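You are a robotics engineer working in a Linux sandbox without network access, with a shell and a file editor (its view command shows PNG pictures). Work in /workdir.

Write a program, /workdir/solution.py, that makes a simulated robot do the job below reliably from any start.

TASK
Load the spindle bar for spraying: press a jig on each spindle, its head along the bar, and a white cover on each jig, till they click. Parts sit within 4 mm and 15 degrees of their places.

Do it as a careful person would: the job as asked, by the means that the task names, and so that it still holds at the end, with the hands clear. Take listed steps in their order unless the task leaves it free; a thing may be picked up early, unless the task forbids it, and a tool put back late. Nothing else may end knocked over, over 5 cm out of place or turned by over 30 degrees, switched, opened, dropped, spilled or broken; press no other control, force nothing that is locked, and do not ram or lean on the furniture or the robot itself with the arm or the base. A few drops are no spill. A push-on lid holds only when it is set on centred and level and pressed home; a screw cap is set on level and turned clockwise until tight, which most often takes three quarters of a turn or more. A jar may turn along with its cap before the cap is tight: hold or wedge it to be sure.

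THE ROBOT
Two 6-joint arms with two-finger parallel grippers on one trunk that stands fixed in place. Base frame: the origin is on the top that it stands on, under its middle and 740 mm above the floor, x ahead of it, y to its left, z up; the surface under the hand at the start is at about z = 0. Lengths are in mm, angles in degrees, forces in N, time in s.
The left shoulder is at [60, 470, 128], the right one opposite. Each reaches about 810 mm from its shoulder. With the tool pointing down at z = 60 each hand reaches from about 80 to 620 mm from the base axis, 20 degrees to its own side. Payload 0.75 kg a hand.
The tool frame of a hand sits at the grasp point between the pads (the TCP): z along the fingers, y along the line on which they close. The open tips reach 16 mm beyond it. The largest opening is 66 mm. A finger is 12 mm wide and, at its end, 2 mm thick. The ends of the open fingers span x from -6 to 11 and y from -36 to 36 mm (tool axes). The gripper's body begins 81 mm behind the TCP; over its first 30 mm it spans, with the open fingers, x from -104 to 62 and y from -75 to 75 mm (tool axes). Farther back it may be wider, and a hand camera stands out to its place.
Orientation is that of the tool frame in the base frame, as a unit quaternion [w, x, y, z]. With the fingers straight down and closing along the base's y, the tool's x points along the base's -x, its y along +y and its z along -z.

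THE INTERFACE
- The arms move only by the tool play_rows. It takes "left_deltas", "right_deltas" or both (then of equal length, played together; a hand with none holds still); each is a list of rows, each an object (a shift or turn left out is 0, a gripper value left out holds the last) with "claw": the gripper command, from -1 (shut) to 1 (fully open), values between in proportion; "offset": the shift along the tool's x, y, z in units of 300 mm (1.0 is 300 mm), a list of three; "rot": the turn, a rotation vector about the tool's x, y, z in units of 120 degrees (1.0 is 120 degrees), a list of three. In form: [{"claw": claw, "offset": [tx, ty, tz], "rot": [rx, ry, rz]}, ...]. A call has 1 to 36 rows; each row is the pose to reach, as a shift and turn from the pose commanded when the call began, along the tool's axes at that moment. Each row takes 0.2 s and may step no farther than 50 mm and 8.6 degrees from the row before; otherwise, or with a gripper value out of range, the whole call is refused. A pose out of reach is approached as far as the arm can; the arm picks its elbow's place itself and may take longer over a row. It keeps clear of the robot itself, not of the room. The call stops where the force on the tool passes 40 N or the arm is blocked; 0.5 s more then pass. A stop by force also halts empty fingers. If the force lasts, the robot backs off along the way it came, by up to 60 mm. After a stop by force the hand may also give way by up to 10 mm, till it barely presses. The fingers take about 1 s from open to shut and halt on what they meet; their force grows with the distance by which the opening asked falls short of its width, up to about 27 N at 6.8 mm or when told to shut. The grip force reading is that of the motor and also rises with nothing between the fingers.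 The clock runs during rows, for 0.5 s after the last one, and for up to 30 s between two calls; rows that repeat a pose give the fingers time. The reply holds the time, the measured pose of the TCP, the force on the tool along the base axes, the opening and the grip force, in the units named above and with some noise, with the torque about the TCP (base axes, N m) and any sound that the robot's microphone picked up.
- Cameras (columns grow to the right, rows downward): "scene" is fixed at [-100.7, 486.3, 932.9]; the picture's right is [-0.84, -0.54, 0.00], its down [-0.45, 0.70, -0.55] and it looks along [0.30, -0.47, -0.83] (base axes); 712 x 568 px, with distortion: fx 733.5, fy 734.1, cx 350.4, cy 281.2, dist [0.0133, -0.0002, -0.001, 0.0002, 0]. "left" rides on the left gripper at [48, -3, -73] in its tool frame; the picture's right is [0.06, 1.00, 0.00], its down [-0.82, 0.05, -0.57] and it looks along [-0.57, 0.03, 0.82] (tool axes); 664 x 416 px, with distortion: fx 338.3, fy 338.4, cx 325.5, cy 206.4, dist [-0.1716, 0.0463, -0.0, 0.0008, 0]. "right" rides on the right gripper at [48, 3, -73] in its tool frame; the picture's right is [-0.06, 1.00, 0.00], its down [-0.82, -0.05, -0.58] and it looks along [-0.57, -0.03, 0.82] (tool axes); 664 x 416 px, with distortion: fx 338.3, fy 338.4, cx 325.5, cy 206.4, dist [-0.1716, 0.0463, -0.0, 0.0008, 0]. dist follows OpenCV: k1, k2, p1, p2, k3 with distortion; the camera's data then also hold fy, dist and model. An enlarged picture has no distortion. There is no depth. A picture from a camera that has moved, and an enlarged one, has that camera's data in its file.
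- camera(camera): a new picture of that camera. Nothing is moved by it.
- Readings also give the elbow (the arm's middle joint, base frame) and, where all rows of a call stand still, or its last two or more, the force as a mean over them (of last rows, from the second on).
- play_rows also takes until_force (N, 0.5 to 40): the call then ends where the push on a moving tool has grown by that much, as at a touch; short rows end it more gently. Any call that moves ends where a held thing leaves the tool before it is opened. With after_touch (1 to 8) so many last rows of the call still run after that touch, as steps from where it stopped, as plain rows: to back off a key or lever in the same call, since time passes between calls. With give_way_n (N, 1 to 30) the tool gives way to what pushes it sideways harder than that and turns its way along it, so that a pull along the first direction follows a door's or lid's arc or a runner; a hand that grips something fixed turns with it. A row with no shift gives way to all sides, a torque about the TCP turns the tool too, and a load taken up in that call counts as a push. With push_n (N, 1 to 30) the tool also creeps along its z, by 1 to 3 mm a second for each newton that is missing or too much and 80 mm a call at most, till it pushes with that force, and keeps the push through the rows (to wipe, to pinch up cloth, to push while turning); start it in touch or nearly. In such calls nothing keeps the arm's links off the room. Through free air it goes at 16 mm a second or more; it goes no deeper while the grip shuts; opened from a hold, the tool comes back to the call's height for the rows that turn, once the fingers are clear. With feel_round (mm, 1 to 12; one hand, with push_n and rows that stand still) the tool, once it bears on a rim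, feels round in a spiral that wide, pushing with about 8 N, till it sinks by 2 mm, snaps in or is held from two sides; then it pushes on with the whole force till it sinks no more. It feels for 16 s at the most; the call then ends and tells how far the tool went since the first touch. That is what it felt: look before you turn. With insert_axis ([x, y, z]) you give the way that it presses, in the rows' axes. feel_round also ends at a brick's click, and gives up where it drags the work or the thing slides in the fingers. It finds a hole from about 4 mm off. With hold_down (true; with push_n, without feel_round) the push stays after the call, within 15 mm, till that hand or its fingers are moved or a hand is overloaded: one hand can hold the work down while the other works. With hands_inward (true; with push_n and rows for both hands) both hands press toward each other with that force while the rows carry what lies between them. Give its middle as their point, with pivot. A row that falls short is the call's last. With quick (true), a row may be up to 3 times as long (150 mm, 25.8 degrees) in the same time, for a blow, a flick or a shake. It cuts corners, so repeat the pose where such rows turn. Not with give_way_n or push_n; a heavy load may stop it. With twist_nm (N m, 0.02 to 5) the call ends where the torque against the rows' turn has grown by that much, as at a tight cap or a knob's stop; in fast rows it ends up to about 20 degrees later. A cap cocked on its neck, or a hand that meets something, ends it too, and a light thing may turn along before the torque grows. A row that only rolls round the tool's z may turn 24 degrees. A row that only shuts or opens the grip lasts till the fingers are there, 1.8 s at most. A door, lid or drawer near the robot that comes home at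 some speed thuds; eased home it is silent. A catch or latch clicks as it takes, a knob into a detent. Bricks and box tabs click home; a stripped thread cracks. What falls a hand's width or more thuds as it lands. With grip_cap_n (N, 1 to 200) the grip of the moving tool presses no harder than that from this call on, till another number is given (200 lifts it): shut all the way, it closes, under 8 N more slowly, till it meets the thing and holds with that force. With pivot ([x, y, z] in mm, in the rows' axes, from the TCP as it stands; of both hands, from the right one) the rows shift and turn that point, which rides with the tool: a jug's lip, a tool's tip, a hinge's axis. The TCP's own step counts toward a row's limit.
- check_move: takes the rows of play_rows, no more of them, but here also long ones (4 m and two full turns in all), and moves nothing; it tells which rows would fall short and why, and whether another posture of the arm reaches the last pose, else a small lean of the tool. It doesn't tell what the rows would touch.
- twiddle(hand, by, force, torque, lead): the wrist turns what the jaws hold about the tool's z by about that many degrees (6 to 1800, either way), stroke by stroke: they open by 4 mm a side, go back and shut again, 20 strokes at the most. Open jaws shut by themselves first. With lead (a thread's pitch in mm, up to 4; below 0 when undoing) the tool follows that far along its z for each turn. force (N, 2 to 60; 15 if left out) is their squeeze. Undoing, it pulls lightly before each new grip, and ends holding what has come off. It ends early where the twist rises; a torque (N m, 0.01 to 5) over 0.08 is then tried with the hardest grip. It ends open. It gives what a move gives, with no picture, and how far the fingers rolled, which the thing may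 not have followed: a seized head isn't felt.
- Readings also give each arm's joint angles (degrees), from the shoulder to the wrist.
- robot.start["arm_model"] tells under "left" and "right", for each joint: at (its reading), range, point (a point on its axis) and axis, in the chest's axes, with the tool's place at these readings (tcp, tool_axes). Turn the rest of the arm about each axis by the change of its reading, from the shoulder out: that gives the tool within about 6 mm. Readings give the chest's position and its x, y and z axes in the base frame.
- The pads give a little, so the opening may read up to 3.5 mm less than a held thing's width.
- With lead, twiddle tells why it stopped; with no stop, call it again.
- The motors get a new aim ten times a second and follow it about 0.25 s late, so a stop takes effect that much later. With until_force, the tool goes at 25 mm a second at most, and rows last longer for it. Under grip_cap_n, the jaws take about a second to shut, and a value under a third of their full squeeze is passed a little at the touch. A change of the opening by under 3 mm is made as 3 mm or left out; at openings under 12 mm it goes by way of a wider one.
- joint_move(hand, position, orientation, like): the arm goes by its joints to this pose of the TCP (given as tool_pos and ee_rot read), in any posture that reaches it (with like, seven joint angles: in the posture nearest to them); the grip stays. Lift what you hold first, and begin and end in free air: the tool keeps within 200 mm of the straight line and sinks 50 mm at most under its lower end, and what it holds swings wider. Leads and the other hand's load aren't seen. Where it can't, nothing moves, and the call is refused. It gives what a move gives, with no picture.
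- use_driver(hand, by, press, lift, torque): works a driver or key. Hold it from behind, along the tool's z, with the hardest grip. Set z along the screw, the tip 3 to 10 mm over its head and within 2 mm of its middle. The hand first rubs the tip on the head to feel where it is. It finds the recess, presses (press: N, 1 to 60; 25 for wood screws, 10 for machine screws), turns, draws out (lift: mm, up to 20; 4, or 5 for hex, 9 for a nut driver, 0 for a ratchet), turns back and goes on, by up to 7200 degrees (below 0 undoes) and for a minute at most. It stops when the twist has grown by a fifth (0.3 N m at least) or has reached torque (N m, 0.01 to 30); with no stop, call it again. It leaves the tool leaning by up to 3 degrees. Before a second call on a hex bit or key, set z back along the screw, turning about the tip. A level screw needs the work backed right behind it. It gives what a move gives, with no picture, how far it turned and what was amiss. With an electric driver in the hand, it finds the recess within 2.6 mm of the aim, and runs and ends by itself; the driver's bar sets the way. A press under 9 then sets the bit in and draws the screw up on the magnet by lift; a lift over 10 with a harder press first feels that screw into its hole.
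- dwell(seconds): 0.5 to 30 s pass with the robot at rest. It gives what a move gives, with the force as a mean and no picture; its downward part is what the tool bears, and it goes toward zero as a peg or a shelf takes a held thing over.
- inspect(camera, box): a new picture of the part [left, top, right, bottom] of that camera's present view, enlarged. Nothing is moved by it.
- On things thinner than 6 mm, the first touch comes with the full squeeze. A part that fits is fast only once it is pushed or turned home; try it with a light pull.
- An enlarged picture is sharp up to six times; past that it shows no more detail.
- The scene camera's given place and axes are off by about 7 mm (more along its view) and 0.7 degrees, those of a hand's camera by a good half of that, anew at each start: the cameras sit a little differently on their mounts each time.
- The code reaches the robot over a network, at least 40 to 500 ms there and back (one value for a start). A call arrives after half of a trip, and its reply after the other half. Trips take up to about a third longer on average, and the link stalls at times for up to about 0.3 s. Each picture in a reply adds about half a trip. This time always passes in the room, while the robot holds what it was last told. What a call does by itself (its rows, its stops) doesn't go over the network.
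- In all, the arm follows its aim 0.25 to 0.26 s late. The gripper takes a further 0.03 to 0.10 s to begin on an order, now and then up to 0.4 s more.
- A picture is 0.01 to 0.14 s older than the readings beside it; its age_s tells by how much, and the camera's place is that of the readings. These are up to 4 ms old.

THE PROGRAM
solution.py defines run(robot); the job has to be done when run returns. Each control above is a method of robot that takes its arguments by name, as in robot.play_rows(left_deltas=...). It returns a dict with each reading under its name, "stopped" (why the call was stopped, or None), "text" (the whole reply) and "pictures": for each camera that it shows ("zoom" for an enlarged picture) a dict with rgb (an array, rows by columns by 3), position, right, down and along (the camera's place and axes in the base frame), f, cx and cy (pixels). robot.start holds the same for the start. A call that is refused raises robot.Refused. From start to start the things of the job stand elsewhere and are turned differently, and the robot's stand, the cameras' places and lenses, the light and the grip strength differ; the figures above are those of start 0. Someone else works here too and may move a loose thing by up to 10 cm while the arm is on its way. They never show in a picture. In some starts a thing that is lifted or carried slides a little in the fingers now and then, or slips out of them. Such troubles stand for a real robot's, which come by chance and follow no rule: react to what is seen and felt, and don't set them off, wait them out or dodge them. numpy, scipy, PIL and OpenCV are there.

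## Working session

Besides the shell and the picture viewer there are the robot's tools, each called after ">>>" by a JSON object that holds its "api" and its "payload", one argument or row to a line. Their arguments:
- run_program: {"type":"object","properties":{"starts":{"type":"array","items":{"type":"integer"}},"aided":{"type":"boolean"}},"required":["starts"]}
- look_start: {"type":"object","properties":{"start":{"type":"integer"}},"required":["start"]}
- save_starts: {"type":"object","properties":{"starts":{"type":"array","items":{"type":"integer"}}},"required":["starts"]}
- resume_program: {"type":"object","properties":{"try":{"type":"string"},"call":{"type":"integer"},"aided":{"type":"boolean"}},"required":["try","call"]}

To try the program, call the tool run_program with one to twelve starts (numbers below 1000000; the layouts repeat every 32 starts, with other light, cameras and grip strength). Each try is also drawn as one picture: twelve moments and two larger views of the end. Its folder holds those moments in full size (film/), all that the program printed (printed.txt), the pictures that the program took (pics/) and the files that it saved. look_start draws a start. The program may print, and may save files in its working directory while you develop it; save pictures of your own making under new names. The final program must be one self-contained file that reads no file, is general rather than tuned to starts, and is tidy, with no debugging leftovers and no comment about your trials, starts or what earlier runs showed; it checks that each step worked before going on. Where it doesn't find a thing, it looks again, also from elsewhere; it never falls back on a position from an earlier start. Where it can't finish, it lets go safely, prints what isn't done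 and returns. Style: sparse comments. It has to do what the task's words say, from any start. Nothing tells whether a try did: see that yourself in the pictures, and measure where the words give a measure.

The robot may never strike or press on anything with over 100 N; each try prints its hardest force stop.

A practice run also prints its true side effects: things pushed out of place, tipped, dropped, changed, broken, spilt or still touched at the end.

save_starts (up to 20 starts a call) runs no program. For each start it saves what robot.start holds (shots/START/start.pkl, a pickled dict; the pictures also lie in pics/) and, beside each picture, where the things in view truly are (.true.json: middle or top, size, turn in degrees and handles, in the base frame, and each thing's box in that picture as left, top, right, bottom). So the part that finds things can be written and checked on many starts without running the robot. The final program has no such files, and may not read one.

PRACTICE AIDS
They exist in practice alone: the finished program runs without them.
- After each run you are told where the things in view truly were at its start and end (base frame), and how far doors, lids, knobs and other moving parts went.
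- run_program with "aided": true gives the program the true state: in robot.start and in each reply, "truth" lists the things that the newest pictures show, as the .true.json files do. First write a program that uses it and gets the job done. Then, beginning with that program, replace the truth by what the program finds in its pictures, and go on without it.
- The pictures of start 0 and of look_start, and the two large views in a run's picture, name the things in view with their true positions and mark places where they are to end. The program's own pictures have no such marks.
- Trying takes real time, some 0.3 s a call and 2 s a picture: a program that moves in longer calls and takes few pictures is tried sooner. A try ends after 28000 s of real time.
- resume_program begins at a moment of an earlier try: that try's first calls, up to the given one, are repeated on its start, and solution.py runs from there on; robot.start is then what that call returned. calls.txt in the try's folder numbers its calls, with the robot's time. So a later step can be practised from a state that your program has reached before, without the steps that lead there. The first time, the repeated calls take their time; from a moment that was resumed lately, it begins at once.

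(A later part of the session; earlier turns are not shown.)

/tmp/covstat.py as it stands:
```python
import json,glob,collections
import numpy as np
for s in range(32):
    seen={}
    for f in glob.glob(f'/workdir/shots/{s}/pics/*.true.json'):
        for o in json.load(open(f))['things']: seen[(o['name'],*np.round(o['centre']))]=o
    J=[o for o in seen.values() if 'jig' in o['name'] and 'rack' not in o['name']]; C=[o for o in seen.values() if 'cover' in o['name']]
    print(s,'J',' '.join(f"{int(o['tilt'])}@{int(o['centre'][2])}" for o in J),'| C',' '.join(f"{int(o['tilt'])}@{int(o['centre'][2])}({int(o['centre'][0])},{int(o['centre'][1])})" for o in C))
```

```bash
cd /workdir && python dev/covstat.py runs/018_start* runs/019_start* | cut -c1-200
```

```text
== runs/018_start0
lj [190,248,9] -> 2 c1.2 tip[0,-1,25] a[0.0,-0.7,-0.7] ex0.03![12,-3,-1,0,-10,0] T:Lost a jig isn't where it was  @7 S
lc [374,125,12] -> 240.,40.,0.,-1.,0. c38.2 tip[0,8,0] a[0.0,1.0,-0.0] ex0.88 op27.6/29 @27
rj [344,-5,9] -> 95.,-163.3,0.,1.,0.1 c11.1 tip[0,-3,50] a[0.0,-1.0,-0.2] ex0.73 op10.2/10.5 @37
rc [242,-160,19] -> 0 c5.4 tip[0,0,-2] a[0.0,0.0,-1.0] ex0.69 op23.7/24.2 @47 seatT
lc [108,-9,12] -> 120.,80.,0.,-0.4,0.9 c7.8 tip[0,0,0] a[-0.3,0.9,-0.3] ex0.88 op33.6/32.5 @53 RP
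lc [120,120,16] -> 5 c0.5 tip[0,0,-7] a[0.0,0.0,-1.0] ex0.87
lc [116,119,14] -> 5 c0.5 tip[0,0,-7] a[0.0,0.0,-1.0] ex0.89 op23.4/24.2 @60 seatT
rc [394,-304,12] -> 360.,-320.,0.,0.4,0.9 c6.7 tip[0,-1,-1] a[0.0,-0.9,-0.3] ex0.9 op33.3/32.5 @66
rc [360,-320,16] -> 1 c1.0 tip[2,0,-5] a[0.3,0.0,-1.0] ex0.82 op23.4/24.2 @70 seatT
rc [185,-16,12] -> 120.,40.,0.,0.4,0.9 c7.7 tip[0,0,0] a[-0.3,-0.9,-0.3] ex0.87 op28.2/32.5 @76 RP
rc [180,-264,12] -> 120.,-80.,0.,-0.4,0.9 c7.1 tip[0,1,-1] a[0.0,0.9,-0.3] ex0.88 op33.3/32.5 @80
lc [120,-80,16] -> 4 c0.8 tip[0,0,-7] a[0.0,0.0,-1.0] ex0.89 op23.4/24.2 @84 seatT
lc [160,0,12] -> 160.,40.,0.,0.4,0.9 c9.8 tip[0,-1,-1] a[0.0,-0.9,-0.3] ex0.91 op33.6/32.5 @90
lc [160,40,16] -> 3 c0.9 tip[0,0,-7] a[0.0,0.0,-1.0] ex0.85 op23.4/24.2 @94 seatT
lc [240,40,12] -> 200.,80.,0.,-0.4,0.9 c11.1 tip[0,1,-1] a[0.0,0.9,-0.3] ex0.91 op33.6/32.5 @100
lc [200,80,16] -> 2 c1.7 tip[3,0,-4] a[0.5,0.0,-0.9] ex0.89 op23.7/24.2 @104 seatT S
== runs/018_start2
lj [430,198,30] -> 150.,200.,0.,-1.,0. c8.3 tip[0,5,31] a[0.0,0.7,0.7] ex0.66 op10.6/12 @20 T:NoWay no free way  @21 POP RP THUD T:NoWay no place for a jig as it is held  @22 T:NoWay no place for a ji
lj [300,150,34] -> 225.,203.3,0.,1.,0.1 c7.5 tip[0,-2,27] a[0.0,-0.9,0.5] ex0.76 op10.6/12 @40
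lj [438,353,50] -> 225.,203.3,0.,1.,0.1 c9.1 tip[0,-2,27] a[0.0,-0.9,0.5] ex0.76 op10.6/12 @50
rc [325,-197,19] -> 0 c5.3 tip[0,0,-2] a[0.0,0.0,-1.0] ex0.66 op23.7/24.2 @61 seatT
rc [284,-200,19] -> 1 c5.6 tip[-1,0,0] a[-0.3,0.0,-1.0] ex0.66 op23.7/24.2 @67 seatT
rc [156,55,12] -> 120.,40.,0.,-0.4,0.9 c6.8 tip[0,1,-1] a[0.0,0.9,-0.3] ex0.67 op0.3/32.5 @73 T:Lost the fingers didn't close on a cover S
rc [170,-90,12] -> 120.,-80.,0.,-0.4,0.9 c7.9 tip[0,0,0] a[0.3,0.9,-0.3] ex0.47 op0.0/32.5 @75 T:Lost the fingers didn't close on a cover S
lc [232,-14,12] -> 160.,0.,0.,-0.4,0.9 c6.8 tip[0,1,-1] a[0.0,0.9,-0.3] ex0.9 op33.4/32.5 @77
lc [160,0,16] -> 5 c0.8 tip[0,0,-7] a[0.0,0.0,-1.0] ex0.88 op23.4/24.2 @81 seatT
rc [209,-229,12] -> 120.,-80.,0.,0.4,0.9 c7.3 tip[0,-1,-1] a[0.0,-0.9,-0.3] ex0.65 op33.1/32.5 @87
lc [120,-80,16] -> 4 c1.2 tip[0,0,-7] a[0.0,0.0,-1.0] ex0.91 op23.4/24.2 @91 seatT
lc [278,9,12] -> 240.,0.,0.,-0.4,0.9 c7.0 tip[0,1,-1] a[0.0,0.9,-0.3] ex0.77 op33.8/32.5 @97
lc [240,0,16] -> 3 c1.0 tip[0,0,-7] a[0.0,0.0,-1.0] ex0.9 op23.5/24.2 @101 seatT S
lc [142,64,12] -> 160.,160.,0.,-0.4,0.9 c9.0 tip[0,1,-1] a[0.0,0.9,-0.3] ex0.81 op33.8/32.5 @107
lc [160,160,16] -> 2 c1.7 tip[-3,0,-4] a[-0.5,0.0,-0.9] ex0.88 op23.7/24.2 @111 seatT S
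== runs/018_start3
rj [189,74,9] -> 1 c5.1 tip[0,-3,50] a[0.0,-1.0,-0.2] ex0.1 T:Lost a jig isn't where it was  @19 S
rj [167,125,9] -> 203.3,15.,0.,1.,0.1 c7.8 tip[0,-3,27] a[0.0,-1.0,0.3] ex0.73 op10.6/12 @27
lj [258,324,9] -> 185.,203.3,0.,1.,0.1 c14.1 tip[0,-3,13] a[0.0,-1.0,0.3] ex0.65 op10.8/12 @38
rj [160,160,9] -> 0 c1.4 tip[0,-2,25] a[0.0,-0.8,-0.6] T:NoWay no free way
lc [99,-32,12] -> 120.,120.,0.,-0.4,0.9 c6.8 tip[0,1,-1] a[0.0,0.9,-0.3] ex0.9 op33.6/32.5 @48
lc [120,120,16] -> 5 c0.7 tip[0,0,-7] a[0.0,0.0,-1.0] ex0.88 op23.5/24.2 @52 seatT
rc [204,-45,12] -> 160.,40.,0.,-0.4,0.9 c6.7 tip[0,1,-1] a[0.0,0.9,-0.3] ex0.79 op33.4/32.5 @58
lc [160,40,16] -> 4 c0.6 tip[0,0,-7] a[0.0,0.0,-1.0] ex0.87 op23.5/24.2 @62 seatT
rc [49,-138,12] -> 120.,-160.,0.,0.4,0.9 c6.5 tip[0,-1,-1] a[0.0,-0.9,-0.3] ex0.81 op33.6/32.5 @68
rc [120,-160,16] -> 0 c0.5 tip[0,0,-7] a[0.0,0.0,-1.0] ex0.88 op23.5/24.2 @72 seatT
rc [343,-326,12] -> 360.,-360.,0.,-0.4,0.9 c6.3 tip[0,1,-1] a[0.0,0.9,-0.3] ex0.82 op33.8/32.5 @78
rc [360,-360,16] -> 1 c0.6 tip[0,0,-7] a[0.0,0.0,-1.0] ex0.87 op23.5/24.2 @82 seatT
rc [276,-298,12] -> 320.,-320.,0.,0.4,0.9 c8.1 tip[0,0,0] a[0.3,-0.9,-0.3] ex0.8 op33.6/32.5 @88
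rc [320,-320,16] -> 2 c1.2 tip[0,0,-7] a[0.0,0.0,-1.0] ex0.86 op23.5/24.2 @92 seatT
rc [196,-280,12] -> 240.,-40.,0.,1.,0. c43.7 tip[0,6,0] a[0.0,-1.0,-0.0] ex0.86 op7.4/28.5 @98 T:Lost the fingers didn't close on a cover S
rc [198,-284,12] -> 240.,-320.,0.,0.4,0.9 c11.0 tip[0,0,0] a[-0.3,-0.9,-0.3] ex0.88 op33.6/32.5 @100
rc [240,-320,16] -> 3 c1.9 tip[3,0,-4] a[0.5,0.0,-0.9] ex0.88 op23.7/24.2 @104 seatT S
== runs/018_start7
lj [134,197,9] -> 4 c3.8 tip[0,-2,25] a[0.0,-0.9,-0.5] ex0.37 T:Lost a jig isn't where it was  @7 S
rc [148,-167,12] -> 120.,-200.,0.,0.4,0.9 c16.1 tip[0,0,0] a[-0.3,-0.9,-0.3] ex0.91 op33.6/32.5 @33
rc [120,-200,16] -> 0 c0.6 tip[0,0,-7] a[0.0,0.0,-1.0] ex0.84 op23.3/24.2 @43 seatT
rc [268,-376,12] -> 280.,-360.,0.,0.4,0.9 c6.4 tip[0,-1,-1] a[0.0,-0.9,-0.3] ex0.89 op33.2/32.5 @49
rc [280,-360,16] -> 1 c0.7 tip[0,0,-7] a[0.0,0.0,-1.0] ex0.83 op23.3/24.2 @53 seatT
rc [421,-323,12] -> 360.,-360.,0.,0.4,0.9 c7.1 tip[0,-1,-1] a[0.0,-0.9,-0.3] ex0.89 op33.6/32.5 @59
rc [360,-360,16] -> 2 c1.3 tip[2,0,-5] a[0.3,0.0,-1.0] ex0.88 op23.5/24.2 @63 seatT
lc [224,206,12] -> 200.,200.,0.,-0.4,0.9 c8.6 tip[0,0,0] a[0.3,0.9,-0.3] ex0.91 op33.6/32.5 @69
lc [200,200,16] -> 5 c0.6 tip[0,0,-7] a[0.0,0.0,-1.0] ex0.86 op23.3/24.2 @73 seatT
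lc [373,15,12] -> 160.,40.,0.,-0.4,0.9 c8.2 tip[0,0,0] a[-0.3,0.9,-0.3] ex0.89 op33.2/32.5 @79
lc [160,40,16] -> 4 c0.6 tip[0,0,-7] a[0.0,0.0,-1.0] ex0.86 op23.3/24.2 @83 seatT
lc [299,-8,15] -> 240.,40.,0.,-0.4,0.9 c11.0 tip[12,0,0] a[0.3,0.9,-0.3] ex0.91 op33.6/32.5 @89
lc [240,40,16] -> 3 c1.6 tip[-2,0,-5] a[-0.3,0.0,-1.0] ex0.84 op23.3/24.2 @93 seatT S
== runs/019_start1
lj [364,332,9] -> 243.3,105.,0.,1.,0.1 c8.2 tip[0,-5,26] a[0.0,-1.0,0.0] ex0.7 op10.6/12 @20
lc [380,52,12] -> 352.1,67.8,-0.,1.,0. c14.5 tip[0,12,-1] a[0.0,-1.0,-0.0] ex0.92
lc [352,68,12] -> 200.,80.,0.,0.4,0.9 c9.9 tip[0,-1,-1] a[0.0,-0.9,-0.3] ex0.03![-10,-13,-3,0,4,-1] T:Lost a cover isn't where it was  @32 S
lc [375,53,12] -> 323.4,22.6,-0.,1.,0. c15.8 tip[0,12,-1] a[0.0,-1.0,-0.0] ex0.86
rc [239,-162,19] -> 0 c5.3 tip[0,0,-2] a[0.0,0.0,-1.0] ex0.69 op23.7/24.2 @48 seatF PRESS seatT
rc [322,-162,19] -> 1 c5.8 tip[1,0,0] a[0.3,0.0,-1.0] ex0.8 op23.7/24.2 @55 seatT
lc [208,187,12] -> 200.,200.,0.,-0.4,0.9 c6.2 tip[0,1,-1] a[0.0,0.9,-0.3] ex0.94 op32.2/32.5 @61
lc [200,200,16] -> 5 c0.6 tip[0,0,-7] a[0.0,0.0,-1.0] ex0.0 T:Lost a cover isn't where it was  @65 S
rc [298,-291,12] -> 120.,-40.,0.,-0.4,0.9 c7.2 tip[0,1,-1] a[0.0,0.9,-0.3] ex0.97 op33.8/32.5 @67
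lc [120,-40,16] -> 5 c0.6 tip[0,0,-7] a[0.0,0.0,-1.0] ex0.87 op23.4/24.2 @71 seatT
rc [227,-300,12] -> 120.,-40.,0.,0.4,0.9 c7.2 tip[0,-1,-1] a[0.0,-0.9,-0.3] ex0.93 op33.6/32.5 @77
lc [120,-40,16] -> 4 c0.6 tip[0,0,-7] a[0.0,0.0,-1.0] ex0.0 T:Lost a cover isn't where it was  @81 S
lc [104,56,16] -> 4 c0.7 tip[0,0,-7] a[0.0,0.0,-1.0] ex0.88 op23.4/24.2 @83 seatT
lc [242,198,12] -> 200.,280.,0.,0.4,0.9 c11.0 tip[0,-1,-1] a[0.0,-0.9,-0.3] ex0.92 op33.4/32.5 @89
lc [200,280,16] -> 3 c1.0 tip[0,0,-7] a[0.0,0.0,-1.0] ex0.9 op23.4/24.2 @93 seatT
lc [376,47,14] -> 324.6,17.3,-0.,0.9,-0.3 c44.2 tip[0,15,-8] a[0.0,-0.8,0.6] ex0.92
lc [324,17,14] -> 264.6,17.3,-0.,0.9,-0.4 c46.0 tip[-4,12,-13] a[0.0,-0.9,0.4] ex0.0![0,0,0,-22,0,0] T:Lost a cover isn't where it was  @101 S
lc [372,47,12] -> 320.3,17.3,-0.,1.,0. c19.7 tip[1,13,4] a[0.0,-0.9,0.3] ex0.92
lc [320,17,12] -> 240.,40.,0.,1.,0. c40.6 tip[0,-8,0] a[0.0,-1.0,-0.0] ex0.07 T:Lost a cover isn't where it was  @105 S
lc [389,43,16] -> 329.2,43.,0.,0.,-1. c17.2 tip[0,1,-17] a[0.0,0.3,0.9] ex0.88![0,1,-1,-7,0,0]
lc [329,43,16] -> 200.,40.,0.,0.8,-0.6 c42.2 tip[0,0,5] a[0.0,0.0,1.0] ex0.08![6,-7,9,8,1,-8] T:Lost a cover isn't where it was  @109 S
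lc [382,43,16] -> 200.,40.,0.,0.8,-0.6 c39.4 tip[0,0,0] a[0.0,0.0,1.0] ex0.84 op23.8/24.2 @111
lc [200,40,12] -> 200.,80.,0.,0.4,0.9 c10.7 tip[0,-1,-1] a[0.0,-0.9,-0.3] ex0.75![0,0,12,0,3,0]
lc [210,34,12] -> 200.,80.,0.,0.4,0.9 c10.8 tip[0,-1,-1] a[0.0,-0.9,-0.3] ex0.77 op33.8/32.5 @117
lc [200,80,16] -> 2 c1.7 tip[3,0,-4] a[0.5,0.0,-0.9] ex0.31![2,-2,12,-180,1,0] T:Lost a cover isn't where it was  @121 S
lc [214,75,16] -> 200.,40.,0.,-0.8,-0.6 c39.4 tip[0,0,0] a[0.0,0.0,1.0] ex0.82 op23.8/24.2 @123
lc [200,40,12] -> 120.,80.,0.,-0.4,0.9 c11.3 tip[0,1,-1] a[0.0,0.9,-0.3] ex0.89![0,-2,6,-22,-3,-1]
lc [205,36,14] -> 232.6,20.4,0.,-0.9,-0.4 c45.8 tip[0,-12,-13] a[-0.0,0.9,0.4] ex0.88
lc [232,20,14] -> 240.6,6.6,-0.,-0.9,-0.4 c48.7 tip[-2,-12,-13] a[0.0,0.9,0.4] ex0.2![-1,18,5,22,1,-1] T:Lost a cover isn't where it was  @131 S
lc [221,27,16] -> 200.,40.,0.,-0.8,-0.6 c37.8 tip[0,0,5] a[0.0,0.0,1.0] ex0.84 op23.4/24.2 @133
lc [200,40,12] -> 120.,80.,0.,-0.4,0.9 c12.0 tip[0,1,-1] a[0.0,0.9,-0.3] ex0.54![0,-2,13,180,0,4]
rc [211,33,16] -> 120.,80.,0.,0.4,0.9 c12.2 tip[0,-1,-1] a[0.0,-0.9,-0.3] ex0.78![1,-3,-1,115,4,0]
lc [211,31,15] -> 200.,40.,0.,0.8,-0.6 c40.6 tip[0,0,5] a[0.0,0.0,1.0] ex0.79![-2,0,0,8,0,1] op23.7/24.2 @141
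lc [200,40,12] -> 120.,80.,0.,0.4,0.9 c15.0 tip[0,-1,-1] a[0.0,-0.9,-0.3] ex0.8![0,0,11,0,1,0]
lc [209,34,12] -> 120.,80.,0.,0.4,0.9 c15.1 tip[0,-1,-1] a[0.0,-0.9,-0.3] ex0.8![0,1,0,-19,1,-2] op31.7/32.5 @147
rc [120,80,16] -> 2 c1.9 tip[-3,0,-4] a[-0.5,0.0,-0.9] ex0.34![-6,-8,-8,-180,0,0] T:Lost a cover isn't where it was  @151 S
lc [108,76,16] -> 200.,40.,0.,0.8,-0.6 c39.4 tip[0,0,0] a[0.0,0.0,1.0] ex0.75![0,2,0,-10,0,0] op23.4/24.2 @153
lc [200,40,12] -> 120.,160.,0.,0.4,0.9 c12.2 tip[0,-1,-1] a[0.0,-0.9,-0.3] ex0.9![0,2,6,22,2,-1]
lc [205,37,14] -> 221.5,9.1,-0.,0.9,-0.4 c45.8 tip[-3,12,-13] a[0.0,-0.9,0.4] ex0.89
lc [221,9,14] -> 237.5,9.1,-0.,0.9,-0.4 c48.7 tip[0,12,-12] a[0.0,-0.9,0.4] ex0.53![-1,6,-13,-112,-1,0]
lc [213,14,23] -> 2 c3.1 tip[-3,0,-4] a[-0.5,0.0,-0.9] ex0.51 op23.4/24.2 @163 RP
rc [160,-80,16] -> 2 c1.8 tip[-3,0,-4] a[-0.5,0.0,-0.9] ex0.3![-10,0,-38,0,0,12] T:Lost a cover isn't where it was  @167 S
lc [176,-74,16] -> 200.,40.,0.,-0.8,-0.6 c39.0 tip[0,0,0] a[0.0,0.0,1.0] ex0.81 T:Trouble stopped in row 2 (left hand): the force on t S
rc [173,-84,16] -> 240.,40.,0.,-0.8,-0.6 c39.2 tip[12,0,5] a[0.0,0.0,1.0] ex0.84 op23.5/24.2 @171
lc [240,40,12] -> 120.,200.,0.,-0.4,0.9 c12.8 tip[0,1,-1] a[0.0,0.9,-0.3] ex0.84![0,-1,8,-21,-4,-2]
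lc [246,44,14] -> 246.5,12.3,0.,-0.9,-0.4 c45.8 tip[22,-12,-14] a[-0.0,0.9,0.4] ex0.92
lc [246,12,14] -> 230.5,12.3,0.,-0.9,-0.4 c48.8 tip[0,-12,-13] a[-0.0,0.9,0.4] ex0.53![-10,-6,12,-68,0,0]
lc [254,29,18] -> 200.,40.,0.,0.8,-0.6 c43.5 tip[0,0,5] a[0.0,0.0,1.0] ex0.93![0,4,4,79,0,0]
lc [252,27,12] -> 120.,200.,0.,-0.4,0.9 c15.1 tip[0,1,-1] a[0.0,0.9,-0.3] ex0.94 op33.6/32.5 @183
lc [120,200,16] -> 2 c1.8 tip[-3,0,-4] a[-0.5,0.0,-0.9] ex0.89 op23.7/24.2 @187 seatT S
== runs/019_start14
lj [257,452,10] -> 5 c2.7 tip[0,6,22] a[0.0,0.8,-0.6] ex0.09![14,0,-3,5,-6,-5] T:Lost a jig isn't where it was  @1 S
lj [81,120,9] -> 145.,243.3,0.,1.,0.1 c9.3 tip[0,-5,26] a[0.0,-1.0,0.0] ex0.71 op10.7/12 @16
rj [120,200,9] -> 1 c2.8 tip[0,-2,31] a[0.0,-0.8,-0.6] T:NoWay no free way
rj [120,200,9] -> 1 c7.5 tip[0,-1,18] a[0.0,-0.7,-0.7] T:NoWay no free way
rj [120,200,9] -> 1 c10.6 tip[0,-1,11] a[0.0,-0.7,-0.7] T:NoWay no free way S
rc [170,-10,12] -> 280.,-320.,0.,0.4,0.9 c7.3 tip[0,-1,-1] a[0.0,-0.9,-0.3] ex0.83 op33.5/32.5 @20
lj [323,275,9] -> 95.,83.3,0.,1.,0.1 c10.5 tip[0,-1,27] a[0.0,-0.7,0.7] ex0.72 op10.6/12 @24
lc [331,34,12] -> 323.1,48.2,0.,1.,-0. c26.0 tip[0,12,-1] a[-0.0,-1.0,0.0] ex0.92
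lc [323,48,12] -> 320.,360.,0.,0.4,0.9 c22.1 tip[12,-1,-1] a[0.0,-0.9,-0.3] ex0.49![-12,2,1,-90,1,0] T:Lost a cover isn't where it was  @36 S
lc [329,38,12] -> 320.,360.,0.,-0.4,0.9 c26.1 tip[-12,0,0] a[0.3,0.9,-0.3] ex0.95 op33.4/32.5 @44
lj [266,6,9] -> 135.,-83.3,0.,1.,0.1 c19.1 tip[0,-3,50] a[0.0,-1.0,-0.2] ex0.81 op10.3/10.5 @54
lc [320,360,16] -> 5 c0.6 tip[0,0,-7] a[0.0,0.0,-1.0] ex0.91 op23.6/24.2 @64 seatF PRESS seatT
rc [280,-319,16] -> 0 c0.6 tip[0,0,-7] a[0.0,0.0,-1.0] ex0.92 op23.4/24.2 @71 seatT
lc [162,88,12] -> 120.,80.,0.,-0.4,0.9 c6.4 tip[0,1,-1] a[0.0,0.9,-0.3] ex0.94 op33.5/32.5 @77
lc [120,80,16] -> 4 c0.6 tip[0,0,-7] a[0.0,0.0,-1.0] ex0.93 op23.4/24.2 @81 seatT
rc [398,-322,12] -> 360.,-360.,0.,-0.4,0.9 c6.4 tip[0,1,-1] a[0.0,0.9,-0.3] ex0.94 op32.0/32.5 @87
rc [360,-360,16] -> 1 c0.6 tip[0,0,-7] a[0.0,0.0,-1.0] ex0.16![-2,13,-9,0,0,0] T:Lost a cover isn't where it was  @91 S
rc [80,-216,12] -> 120.,-200.,0.,0.4,0.9 c6.3 tip[0,-1,-1] a[0.0,-0.9,-0.3] ex0.95 op33.7/32.5 @93
rc [120,-200,16] -> 1 c0.6 tip[0,0,-7] a[0.0,0.0,-1.0] ex0.88 op23.4/24.2 @97 seatT
rc [341,-326,12] -> 280.,-320.,0.,-0.4,0.9 c8.1 tip[0,1,-1] a[0.0,0.9,-0.3] ex0.95 op33.6/32.5 @103
rc [280,-320,16] -> 2 c1.3 tip[0,0,-7] a[0.0,0.0,-1.0] ex0.87 op23.5/24.2 @107 seatT
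rc [98,-97,12] -> 120.,-40.,0.,-0.4,0.9 c9.2 tip[0,0,0] a[0.3,0.9,-0.3] ex0.96 op33.7/32.5 @113
lc [120,-40,16] -> 3 c1.3 tip[0,0,-7] a[0.0,0.0,-1.0] ex0.91 op23.5/24.2 @117 seatT S
== runs/019_start22
rc [384,-56,12] -> 384.5,-88.4,-0.,1.,-0. c24.0 tip[0,12,-1] a[0.0,-1.0,0.0] ex0.95
rc [384,-88,12] -> 384.5,-72.4,-0.,1.,-0. c27.1 tip[-3,12,-2] a[0.0,-1.0,0.0] ex0.5![17,7,7,-90,0,1] T:Lost a cover isn't where it was  @33 S
rc [385,-65,12] -> 385.3,-81.1,0.,1.,0. c26.4 tip[0,12,-1] a[-0.0,-1.0,-0.0] ex0.96
rc [385,-81,12] -> 385.3,-113.1,-0.,1.,-0. c29.9 tip[-4,13,3] a[-0.1,-0.9,0.3] ex0.45![3,-2,2,90,1,0] T:Lost a cover isn't where it was  @37 S
rc [385,-66,12] -> 385.1,-50.5,-0.,-1.,0. c24.9 tip[0,-12,-3] a[0.0,1.0,-0.0] ex0.96
rc [385,-50,12] -> 377.1,-36.6,0.,-1.,-0. c27.1 tip[2,-12,-3] a[-0.0,1.0,0.0] ex0.56![13,-6,-3,91,1,1]
rc [386,-64,18] -> 360.,-320.,0.,0.4,0.9 c12.9 tip[1,0,0] a[0.3,0.0,-1.0] ex0.96![1,0,-8,-93,0,2]
rc [386,-66,10] -> 378.3,-52.,0.,-1.,-0. c28.6 tip[1,-12,-3] a[-0.0,1.0,0.0] ex0.97
rc [378,-52,10] -> 378.3,-36.,0.,-1.,0. c30.5 tip[1,-12,-3] a[-0.0,1.0,-0.0] ex0.44 T:Lost a cover isn't where it was  @47 S
rc [387,-62,12] -> 378.8,-47.6,0.,-1.,0. c24.4 tip[0,-12,-3] a[-0.0,1.0,-0.0] ex0.95
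rc [379,-48,12] -> 378.8,-31.6,0.,-1.,0. c27.7 tip[1,-12,-3] a[-0.0,1.0,-0.0] ex0.43 T:Lost a cover isn't where it was  @51 S
rc [387,-59,12] -> 386.9,-26.9,0.,-1.,0. c27.3 tip[0,-12,-3] a[-0.0,1.0,-0.0] ex0.93
rc [387,-27,12] -> 378.9,-40.7,0.,-1.,0. c29.3 tip[1,-12,-3] a[-0.0,1.0,-0.0] ex0.41![-1,-5,-3,-4,0,14] T:Lost a cover isn't where it was  @55 S
rc [389,-52,12] -> 381.2,-37.7,-0.,-1.,0. c29.6 tip[0,-12,-3] a[0.0,1.0,-0.0] ex0.95
rc [381,-38,12] -> 389.2,-51.6,0.,-1.,-0. c34.0 tip[1,-12,-3] a[-0.0,1.0,0.0] ex0.95![11,-1,6,0,1,1]
rc [389,-49,11] -> 381.2,-35.,-0.,-1.,0. c33.4 tip[0,-12,-3] a[0.0,1.0,-0.0] ex0.95
rc [381,-35,11] -> 389.2,-48.8,0.,-1.,-0. c38.4 tip[1,-12,-3] a[-0.0,1.0,0.0] ex0.57![10,0,6,90,0,2]
lc [389,-43,11] -> 200.,120.,0.,0.4,0.9 c20.8 tip[1,0,0] a[0.3,0.0,-1.0] ex0.94![0,1,0,-96,0,0]
< truncated lines 160-223 >
....2,-0.9,0.3] ex0.76![12,1,7,-89,0,1]
lc [390,-38,12] -> 200.,120.,0.,-0.4,0.9 c35.3 tip[11,0,0] a[-0.3,0.0,-1.0] ex0.95![0,1,-1,87,2,-5]
rc [389,-38,12] -> 375.3,-30.4,-0.,1.,0. c49.6 tip[0,13,4] a[0.0,-0.9,0.3] ex0.9
rc [375,-30,12] -> 383.3,-44.3,-0.,1.,0. c49.0 tip[0,13,3] a[0.2,-0.9,0.3] ex0.65![-6,-2,13,91,1,1]
rc [388,-37,10] -> 388.4,-5.3,0.,-0.,-1. c40.5 tip[4,2,-17] a[-0.0,0.4,0.9] ex0.91![-1,2,-1,-91,0,-1]
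rc [390,-38,10] -> 382.5,-23.7,-0.,1.,0. c45.6 tip[-2,13,3] a[0.0,-0.9,0.3] ex0.91
rc [382,-24,10] -> 382.5,-39.7,-0.,1.,0. c59.8 tip[2,13,3] a[0.2,-0.9,0.3] ex0.45![0,-5,11,-179,0,0] T:Lost a cover isn't where it was  @212 T:Trouble stopped in row 6 (right hand): the arm was b S
rc [390,-36,12] -> 382.1,-49.5,-0.,-1.,0. c38.9 tip[0,-14,2] a[-0.0,0.9,0.3] ex0.91
rc [382,-50,12] -> 382.1,-33.5,0.,-1.,0. c40.3 tip[-2,-14,1] a[-0.2,0.9,0.3] ex0.91![-9,3,9,-1,1,0]
rc [391,-40,10] -> 382.8,-25.9,-0.,-1.,0. c38.7 tip[-3,-13,2] a[0.0,0.9,0.3] ex0.92
rc [383,-26,10] -> 382.8,-41.9,0.,-1.,0. c43.9 tip[-2,-14,1] a[-0.2,0.9,0.3] ex0.26![2,-15,-13,-32,0,-1] T:Lost a cover isn't where it was  @220 S
rc [393,-38,14] -> 379.6,-29.9,-0.,1.,-0.3 c44.9 tip[0,15,-8] a[0.0,-0.8,0.6] ex0.94
rc [379,-30,14] -> 379.6,-13.9,-0.,1.,-0.3 c47.4 tip[0,12,-12] a[0.0,-1.0,0.3] ex0.94![-6,1,12,-17,0,0]
rc [391,-37,12] -> 377.5,-29.2,-0.,1.,-0. c45.8 tip[-1,14,3] a[0.0,-0.9,0.3] ex0.9
rc [377,-29,12] -> 385.5,-43.,-0.,1.,0. c49.4 tip[1,13,3] a[0.2,-0.9,0.3] ex0.79![-6,0,14,-89,0,0]
rc [391,-36,12] -> 383.2,-22.1,0.,0.,1. c35.1 tip[1,-4,17] a[0.0,-0.4,-0.9] ex0.91![0,0,-1,89,0,-1]
rc [392,-36,10] -> 378.6,-27.9,-0.,1.,0. c42.1 tip[-1,13,4] a[0.0,-0.9,0.3] ex0.9
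rc [378,-28,10] -> 378.6,-43.9,-0.,1.,0. c53.8 tip[1,13,3] a[0.2,-0.9,0.3] ex0.64![-7,-1,14,-179,-1,-1]
rc [392,-35,8] -> 378.2,-43.1,0.,-1.,0. c53.9 tip[4,-14,-7] a[-0.0,0.9,-0.4] ex0.91![0,-3,0,179,2,0]
rc [393,-35,10] -> 376.7,-35.3,-0.,1.,0. c53.9 tip[-2,13,4] a[0.0,-0.9,0.3] ex0.91
rc [377,-35,10] -> 376.7,-51.3,-0.,1.,0. c56.8 tip[2,13,3] a[0.2,-0.9,0.3] ex0.67![1,-2,15,-179,-1,-1]
rc [393,-35,8] -> 376.9,-34.8,0.,-1.,-0. c56.9 tip[12,-13,-9] a[-0.0,0.9,-0.3] ex0.9![0,-2,0,-179,-4,2]
rc [393,-35,10] -> 379.4,-26.9,-0.,1.,0. c49.4 tip[-2,13,3] a[0.0,-0.9,0.3] ex0.91
lc [353,44,12] -> 120.,80.,0.,-0.4,0.9 c8.0 tip[0,1,-1] a[0.0,0.9,-0.3] ex0.94 op33.2/32.5 @252
lc [120,80,16] -> 5 c0.5 tip[0,0,-7] a[0.0,0.0,-1.0] ex0.0 T:Lost a cover isn't where it was  @256 S
lc [87,64,12] -> 160.,160.,0.,-0.4,0.9 c7.8 tip[0,1,-1] a[0.0,0.9,-0.3] ex0.95 op33.6/32.5 @258
lc [160,160,16] -> 5 c0.6 tip[0,0,-7] a[0.0,0.0,-1.0] ex0.92 op23.4/24.2 @262 seatF PRESS seatT
== runs/019_start25
rc [380,-167,12] -> 379.8,-227.3,0.,-1.,0. c15.5 tip[0,-12,-3] a[-0.0,1.0,-0.0] ex0.94
lc [330,70,17] -> 299.7,18.1,0.1,1.,0. c13.6 tip[23,12,-1] a[-0.1,-1.0,-0.0] ex0.89
lj [451,422,9] -> 360.,350.,0.,1.,0.1 c10.7 tip[0,-5,26] a[0.0,-1.0,0.0] ex0.69 op10.4/12 @38
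rc [289,-161,19] -> 0 c5.4 tip[0,0,-2] a[0.0,0.0,-1.0] ex0.76 op23.6/24.2 @48 seatF PRESS seatT
rc [334,-309,12] -> 320.,-320.,0.,0.4,0.9 c6.7 tip[0,-1,-1] a[0.0,-0.9,-0.3] ex0.94 op33.6/32.5 @55
rc [320,-320,16] -> 1 c1.0 tip[2,0,-5] a[0.3,0.0,-1.0] ex0.9 op23.6/24.2 @59 seatT
rc [68,-90,12] -> 160.,80.,0.,-0.4,0.9 c7.2 tip[0,1,-1] a[0.0,0.9,-0.3] ex0.93 op33.6/32.5 @65
lc [160,80,16] -> 5 c0.5 tip[0,0,-7] a[0.0,0.0,-1.0] ex0.9 op23.2/24.2 @69 seatT
lc [300,18,17] -> 240.,120.,0.,0.4,0.9 c9.5 tip[0,-1,-1] a[0.0,-0.9,-0.3] ex0.06![0,-7,-7,2,20,-7] T:Lost a cover isn't where it was  @75 S
lc [332,68,16] -> 332.1,7.8,-0.,-1.,0.3 c14.5 tip[-1,-11,8] a[0.0,1.0,-0.3] ex0.87
lc [332,8,16] -> 160.,40.,0.,-0.4,0.9 c10.4 tip[0,1,-1] a[0.0,0.9,-0.3] ex0.14![-1,-10,5,-16,-18,3] T:Lost a cover isn't where it was  @79 S
rc [105,-10,12] -> 165.1,-9.9,-0.,-1.,0. c14.9 tip[0,-12,-3] a[0.0,1.0,-0.0] ex0.95
lc [165,-10,12] -> 160.,0.,0.,-0.4,0.9 c10.6 tip[0,0,0] a[-0.3,0.9,-0.3] ex0.14![-3,0,6,-90,-1,1] T:Lost a cover isn't where it was  @83 S
lc [135,-13,16] -> 4 c1.9 tip[0,0,-7] a[0.0,0.0,-1.0] ex0.91 op23.6/24.2 @85 seatT
lc [335,63,12] -> 334.6,31.,-0.,1.,-0. c16.1 tip[0,12,-1] a[0.0,-1.0,0.0] ex0.92
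lc [335,31,12] -> 160.,80.,0.,0.4,0.9 c12.5 tip[0,-1,-1] a[0.0,-0.9,-0.3] ex0.26![-6,21,0,0,4,2] T:Lost a cover isn't where it was  @93 S
rc [379,-178,12] -> 378.5,-238.,0.,-1.,0. c18.0 tip[-2,-14,-7] a[-0.1,0.9,-0.3] ex0.95
rc [379,-238,12] -> 360.,-320.,0.,-0.4,0.9 c11.7 tip[0,1,-1] a[0.0,0.9,-0.3] ex0.14 T:Lost a cover isn't where it was  @97 S
rc [380,-186,12] -> 380.,-245.4,0.,-1.,0. c20.0 tip[0,-14,-7] a[0.0,0.9,-0.3] ex0.91
rc [380,-246,12] -> 280.,-280.,0.,-0.4,0.9 c13.6 tip[0,1,-1] a[0.0,0.9,-0.3] ex0.13 T:Lost a cover isn't where it was  @101 T:Trouble stopped in row 8 (right hand): the arm was b S
rc [381,-192,12] -> 380.9,-251.4,0.,1.,-0. c22.4 tip[0,13,-6] a[-0.0,-0.9,-0.3] ex0.92
rc [381,-252,12] -> 360.,-320.,0.,0.4,0.9 c16.5 tip[12,-1,-1] a[0.0,-0.9,-0.3] ex0.14 T:Lost a cover isn't where it was  @105 S
rc [382,-198,12] -> 381.5,-257.6,0.,-1.,0. c23.8 tip[0,-14,-7] a[0.0,0.9,-0.3] ex0.92
rc [382,-258,12] -> 360.,-320.,0.,-0.4,0.9 c18.0 tip[-13,-1,1] a[0.5,0.8,-0.3] ex0.1 T:Lost a cover isn't where it was  @109 S
rc [383,-203,12] -> 383.1,-262.7,-0.,-1.,0. c25.3 tip[0,-14,-7] a[0.0,0.9,-0.3] ex0.92
rc [383,-263,12] -> 360.,-360.,0.,-0.4,0.9 c19.6 tip[0,1,-1] a[0.0,0.9,-0.3] ex0.12 T:Lost a cover isn't where it was  @113 S
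rc [384,-209,12] -> 280.,-280.,0.,-0.4,0.9 c21.7 tip[-12,0,0] a[0.3,0.9,-0.3] ex0.96 op33.6/32.5 @115
rc [280,-280,16] -> 2 c2.0 tip[-3,0,-4] a[-0.5,0.0,-0.9] ex0.87 op23.6/24.2 @119 seatT
lc [334,62,14] -> 303.5,10.7,-0.,-0.9,-0.3 c43.3 tip[0,-12,-13] a[0.0,0.9,0.3] ex0.89
lc [304,11,14] -> 243.5,10.7,0.,-0.9,-0.4 c45.8 tip[2,-12,-13] a[-0.0,0.9,0.4] ex0.01![-2,4,-4,23,-14,-2] T:Lost a cover isn't where it was  @127 S
lc [336,55,12] -> 240.,80.,0.,-0.4,0.9 c15.5 tip[-12,0,0] a[0.3,0.9,-0.3] ex0.93 op33.6/32.5 @129
lc [240,80,16] -> 3 c1.3 tip[-2,0,-5] a[-0.3,0.0,-1.0] ex0.91 op23.6/24.2 @133 seatT S
== runs/019_start5
rc [322,-3,12] -> 320.,-320.,0.,0.4,0.9 c14.0 tip[-13,1,1] a[0.5,-0.8,-0.3] ex0.02 T:Lost a cover isn't where it was  @14 S
lc [322,27,12] -> 320.,400.,0.,-0.4,0.9 c16.9 tip[12,0,0] a[0.3,0.9,-0.3] ex0.95 op33.6/32.5 @16
rc [338,-150,12] -> 321.7,-178.2,0.,-1.,0. c21.0 tip[0,-12,-3] a[-0.0,1.0,-0.0] ex0.95
rc [322,-178,12] -> 360.,-320.,0.,-0.4,0.9 c15.7 tip[0,1,-1] a[0.0,0.9,-0.3] ex0.32![1,-15,11,0,0,0] T:Lost a cover isn't where it was  @34 S
rc [331,-160,12] -> 323.3,-146.4,0.,-1.,0. c23.6 tip[0,-12,-3] a[-0.0,1.0,-0.0] ex0.84
rc [323,-146,12] -> 320.,-320.,0.,-0.4,0.9 c18.6 tip[0,0,0] a[-0.3,0.9,-0.3] ex0.33![11,-1,0,-1,3,0] T:Lost a cover isn't where it was  @38 S
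rc [331,-159,12] -> 323.2,-144.7,0.,-1.,0. c25.7 tip[0,-12,-3] a[-0.0,1.0,-0.0] ex0.9
rc [323,-145,12] -> 320.,-320.,0.,-0.4,0.9 c25.5 tip[12,0,0] a[-0.3,0.9,-0.3] ex0.6![7,-12,8,0,-8,1]
rc [332,-150,27] -> 360.,-360.,0.,-0.4,0.9 c17.5 tip[12,0,0] a[-0.3,0.9,-0.3] ex0.53![6,6,2,88,4,-6]
rc [335,-156,22] -> 320.,-320.,0.,0.4,0.9 c14.4 tip[0,0,-2] a[0.0,0.0,-1.0] ex0.87![-1,-4,-10,-94,0,0]
rc [332,-156,13] -> 331.8,-95.8,0.,-1.,-0. c31.5 tip[8,-14,-1] a[0.1,0.9,0.4] ex0.94
rc [332,-96,13] -> 331.8,-79.8,0.,-1.,0. c33.8 tip[1,-14,2] a[-0.0,0.9,0.3] ex0.24![-3,7,10,-1,1,1] T:Lost a cover isn't where it was  @50 S
rc [331,-142,12] -> 323.5,-155.8,-0.,-1.,0. c24.4 tip[0,-12,-3] a[0.0,1.0,0.0] ex0.94
rc [323,-156,12] -> 280.,-320.,0.,-0.4,0.9 c19.7 tip[0,0,0] a[-0.3,0.9,-0.3] ex0.94![-9,0,4,0,0,0]
rc [329,-147,11] -> 329.1,-207.1,0.,-1.,-0. c30.2 tip[0,-12,-3] a[-0.0,1.0,0.0] ex0.9
rc [329,-207,11] -> 329.1,-267.1,0.,-1.,0. c26.9 tip[1,-12,-3] a[-0.0,1.0,-0.0] ex0.25![-8,-15,-12,89,9,-8] T:Lost a cover isn't where it was  @58 S
rc [328,-161,12] -> 328.7,-220.9,-0.,1.,0. c26.9 tip[0,12,-1] a[0.0,-1.0,-0.0] ex0.94
rc [328,-221,12] -> 328.7,-280.9,-0.,1.,0. c20.3 tip[0,12,-1] a[0.0,-1.0,-0.0] ex0.29![13,13,-13,-89,-8,-8] T:Lost a cover isn't where it was  @62 S
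rc [328,-170,12] -> 328.1,-109.6,0.,-1.,0. c27.1 tip[0,-12,-3] a[-0.0,1.0,-0.0] ex0.93
rc [328,-110,12] -> 328.1,-93.6,-0.,-1.,0. c30.3 tip[0,-14,2] a[0.1,0.9,0.3] ex0.23![5,1,12,0,-4,-1] T:Lost a cover isn't where it was  @66 S
rc [331,-157,12] -> 322.9,-143.,-0.,1.,0. c24.2 tip[0,12,-1] a[0.0,-1.0,-0.0] ex0.9
rc [323,-143,12] -> 280.,-320.,0.,0.4,0.9 c19.7 tip[-12,0,0] a[0.3,-0.9,-0.3] ex0.37![-11,20,15,-180,0,-7] T:Lost a cover isn't where it was  @70 S
rc [331,-155,12] -> 331.,-214.8,0.,-1.,0. c29.2 tip[0,-12,-3] a[-0.0,1.0,-0.0] ex0.84
rc [331,-215,12] -> 331.,-274.8,-0.,-1.,0. c21.3 tip[-2,-12,-3] a[0.0,1.0,-0.0] ex0.19![-2,2,13,0,-11,-1] T:Lost a cover isn't where it was  @74 S
rc [330,-162,12] -> 330.2,-222.3,-0.,1.,0. c28.5 tip[0,12,-1] a[0.0,-1.0,-0.0] ex0.95
rc [330,-222,12] -> 330.2,-282.3,-0.,1.,0. c20.5 tip[0,12,-1] a[0.0,-1.0,-0.0] ex0.27![13,18,-15,-89,-7,-6] T:Lost a cover isn't where it was  @78 S
rc [329,-168,12] -> 329.1,-107.7,-0.,1.,0. c28.5 tip[0,12,-1] a[0.0,-1.0,-0.0] ex0.95
rc [329,-108,12] -> 329.1,-75.7,0.,1.,-0. c31.8 tip[0,14,3] a[-0.1,-0.9,0.3] ex0.22![3,-4,11,0,4,-1] T:Lost a cover isn't where it was  @82 S
rc [332,-154,12] -> 324.1,-140.,0.,1.,-0. c31.5 tip[0,12,-1] a[-0.0,-1.0,0.0] ex0.88
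rc [324,-140,12] -> 320.,-320.,0.,0.4,0.9 c27.0 tip[0,0,0] a[0.3,-0.9,-0.3] ex0.31![-10,0,-1,0,-1,0] T:Lost a cover isn't where it was  @86 S
rc [332,-151,12] -> 332.7,-91.3,0.,1.,0. c32.0 tip[1,13,4] a[0.1,-0.9,0.3] ex0.94
lj [171,169,9] -> 185.,203.3,0.,1.,0.1 c7.6 tip[0,-3,25] a[0.0,-1.0,-0.3] ex0.79 op10.6/12 @90
rj [160,160,9] -> 0 c1.4 tip[0,-2,25] a[0.0,-0.8,-0.6] T:NoWay no free way
rj [160,160,9] -> 0 c5.0 tip[0,-2,25] a[0.0,-0.8,-0.6] T:NoWay no free way
rc [332,-91,12] -> 324.7,-77.5,0.,1.,0. c32.6 tip[1,13,4] a[0.1,-0.9,0.3] ex0.34![4,-3,8,1,6,0] T:Lost a cover isn't where it was  @101 S
rc [333,-145,12] -> 325.5,-131.2,-0.,1.,0. c35.0 tip[0,12,-1] a[0.0,-1.0,-0.0] ex0.95
rc [325,-131,12] -> 325.5,-71.2,0.,1.,0. c32.1 tip[-1,13,3] a[-0.1,-0.9,0.3] ex0.95![-10,-2,11,0,0,0]
rc [335,-143,10] -> 327.1,-128.8,-0.,1.,0. c39.1 tip[-4,12,-1] a[0.0,-1.0,-0.0] ex0.95
rc [327,-129,10] -> 327.1,-68.8,0.,1.,0. c40.4 tip[-1,13,3] a[-0.1,-0.9,0.3] ex0.94![-9,1,10,0,0,0]
rc [336,-139,10] -> 328.,-125.4,-0.,1.,0. c40.8 tip[-3,12,-1] a[0.0,-1.0,-0.0] ex0.93
rc [328,-125,10] -> 328.,-109.4,0.,1.,0. c42.2 tip[1,12,-1] a[-0.0,-1.0,-0.0] ex0.5![-1,1,10,0,1,0] T:Lost a cover isn't where it was  @113 S
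rc [336,-136,12] -> 328.,-122.7,-0.,1.,0. c32.9 tip[0,12,-1] a[0.0,-1.0,-0.0] ex0.95
rc [328,-123,12] -> 328.,-90.7,0.,1.,0. c33.8 tip[-1,13,3] a[-0.1,-0.9,0.3] ex0.93![-11,-1,10,0,0,0]
rc [337,-136,10] -> 328.8,-121.7,-0.,1.,0. c38.1 tip[-3,12,-1] a[0.0,-1.0,-0.0] ex0.94
rc [329,-122,10] -> 328.8,-105.7,0.,1.,0. c38.8 tip[1,12,-1] a[-0.0,-1.0,-0.0] ex0.93![-10,1,9,0,1,0]
rc [336,-133,11] -> 328.7,-118.9,0.,1.,0. c37.5 tip[0,12,-1] a[-0.0,-1.0,-0.0] ex0.94
rc [328,-119,11] -> 328.7,-58.9,0.,1.,0. c40.6 tip[-1,13,3] a[-0.1,-0.9,0.3] ex0.93![-12,0,10,0,0,0]
rc [337,-132,10] -> 329.1,-118.5,-0.,1.,0. c41.4 tip[-2,12,-1] a[0.0,-1.0,-0.0] ex0.93
rc [329,-118,10] -> 329.1,-134.5,0.,1.,0. c45.1 tip[1,12,-1] a[-0.0,-1.0,-0.0] ex0.94![-10,1,10,0,0,0]
rc [337,-130,11] -> 329.5,-116.4,-0.,1.,0. c45.6 tip[-1,12,-1] a[0.0,-1.0,-0.0] ex0.95
rc [329,-116,11] -> 329.5,-84.4,0.,1.,0. c47.1 tip[1,13,4] a[0.0,-0.9,0.3] ex0.93![-10,0,10,0,1,0]
rc [338,-128,10] -> 330.3,-113.7,0.,1.,0. c46.6 tip[1,12,-1] a[-0.0,-1.0,-0.0] ex0.87
rc [330,-114,10] -> 330.3,-81.7,-0.,1.,0. c48.2 tip[0,13,4] a[0.0,-0.9,0.3] ex0.92![-11,0,9,0,0,0]
rc [338,-126,10] -> 330.2,-111.9,-0.,1.,0. c49.5 tip[0,12,-1] a[0.0,-1.0,-0.0] ex0.87
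rc [330,-112,10] -> 330.2,-95.9,-0.,1.,0. c52.3 tip[-6,13,3] a[-0.1,-0.9,0.3] ex0.92![-12,0,9,0,0,1]
rc [338,-125,10] -> 330.1,-110.7,-0.,1.,0. c53.2 tip[-2,12,-1] a[0.0,-1.0,-0.0] ex0.92
rc [330,-111,10] -> 330.1,-78.7,0.,1.,0. c56.5 tip[5,13,3] a[0.0,-0.9,0.3] ex0.92![-11,0,9,1,0,-2]
rc [338,-122,10] -> 330.4,-108.7,-0.,1.,0. c56.2 tip[0,13,4] a[0.0,-0.9,0.3] ex0.92
rc [330,-109,10] -> 330.4,-92.7,0.,1.,0. c58.2 tip[1,13,4] a[0.0,-0.9,0.3] ex0.92![-12,0,9,0,0,0]
rc [338,-122,11] -> 330.5,-108.1,-0.,1.,0. c59.2 tip[0,13,4] a[0.0,-0.9,0.3] ex0.92
rc [330,-108,11] -> 330.5,-92.1,0.,1.,0. c61.2 tip[1,13,4] a[0.0,-0.9,0.3] ex0.93![-12,0,9,0,0,0]
rc [339,-121,10] -> 331.,-107.5,-0.,1.,0. c63.8 tip[0,13,4] a[0.0,-0.9,0.3] ex0.92
rc [331,-108,10] -> 331.,-75.5,0.,1.,0. c66.0 tip[1,13,4] a[0.0,-0.9,0.3] ex0.92![-12,0,9,0,0,0]
rc [339,-121,10] -> 330.8,-106.7,-0.,1.,0. c66.2 tip[0,13,4] a[0.0,-0.9,0.3] ex0.92
rc [331,-107,10] -> 330.8,-90.7,0.,1.,0. c68.9 tip[1,13,4] a[0.0,-0.9,0.3] ex0.93![-12,0,9,0,0,0]
rc [339,-120,10] -> 325.3,-112.1,-0.,1.,0. c70.0 tip[0,12,-1] a[0.0,-1.0,-0.0] ex0.89
lj [354,304,9] -> 95.,203.3,0.,1.,0.1 c70.3 tip[0,-2,31] a[0.0,-0.9,-0.5] ex0.74 op10.6/12 @165
lc [318,400,16] -> 5 c0.6 tip[0,0,-7] a[0.0,0.0,-1.0] ex0.91 op23.5/24.2 @175 seatF PRESS seatT
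rc [33,-210,12] -> 120.,-200.,0.,-0.4,0.9 c7.0 tip[0,1,-1] a[0.0,0.9,-0.3] ex0.94 op33.6/32.5 @182 RP
rc [120,-160,16] -> 0 c0.6 tip[0,0,-7] a[0.0,0.0,-1.0] ex0.28![2,1,10,0,0,-2] T:Lost a cover isn't where it was  @187 S
rc [173,-315,12] -> 240.,-320.,0.,-0.4,0.9 c8.0 tip[0,1,-1] a[0.0,0.9,-0.3] T:Trouble stopped in row 25 (right hand): the arm was  S
lc [111,51,12] -> 120.,40.,0.,-0.4,0.9 c6.7 tip[0,1,-1] a[0.0,0.9,-0.3] ex0.96 op33.3/32.5 @189
lc [120,40,16] -> 4 c0.6 tip[0,0,-7] a[0.0,0.0,-1.0] ex0.91 op23.5/24.2 @193 seatT
rc [173,-315,12] -> 120.,-240.,0.,0.4,0.9 c10.0 tip[0,-1,-1] a[0.0,-0.9,-0.3] T:Trouble stopped in row 7 (right hand): the arm was b S
rc [90,-70,12] -> 120.,-240.,0.,-0.4,0.9 c9.8 tip[-1,-1,1] a[0.5,0.8,-0.3] ex0.93 op32.2/32.5 @199
rc [120,-240,16] -> 0 c0.8 tip[0,0,-7] a[0.0,0.0,-1.0] ex0.94![-1,15,-5,-90,8,-9]
rc [173,-315,12] -> 280.,-320.,0.,0.4,0.9 c12.9 tip[1,1,1] a[-0.5,-0.8,-0.3] ex0.92 op32.8/32.5 @205
rc [280,-320,16] -> 0 c0.7 tip[0,0,-7] a[0.0,0.0,-1.0] ex0.0 T:Lost a cover isn't where it was  @209 S
lc [295,541,19] -> 3 c5.1 tip[1,0,0] a[0.3,0.0,-1.0] ex0.42 T:Lost a cover isn't where it was  @211 S
rc [213,-317,12] -> 320.,-360.,0.,-0.4,0.9 c7.8 tip[0,1,-1] a[0.0,0.9,-0.3] ex0.9 op33.6/32.5 @213 T:Trouble stopped in row 8 (right hand): the held thin S
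rc [133,-232,12] -> 120.,-240.,0.,-0.4,0.9 c10.6 tip[-12,0,0] a[0.3,0.9,-0.3] ex0.96 op33.0/32.5 @216
rc [120,-240,16] -> 0 c1.1 tip[0,0,-7] a[0.0,0.0,-1.0] ex0.89 op23.5/24.2 @220 seatT
lc [302,540,27] -> 240.,-40.,0.,1.,0. c40.4 tip[-11,-3,-1] a[0.3,-1.0,-0.2] ex0.25![2,7,7,-53,22,14] T:Lost a cover isn't where it was  @226 S
lc [205,538,20] -> 3 c6.2 tip[0,0,-2] a[0.0,0.0,-1.0] ex0.46![-4,1,-11,36,0,1] T:Lost a cover isn't where it was  @228 S
lc [191,538,12] -> 320.,400.,0.,-0.4,0.9 c13.7 tip[0,0,0] a[0.3,0.9,-0.3] ex0.58
rc [137,-154,12] -> 107.,-102.5,0.,-1.,0. c14.8 tip[0,-12,-3] a[-0.0,1.0,-0.0] ex0.95
rc [107,-102,12] -> 120.,-240.,0.,-0.4,0.9 c10.3 tip[0,1,-1] a[0.0,0.9,-0.3] ex0.01![-8,1,4,0,0,0] T:Lost a cover isn't where it was  @234
```

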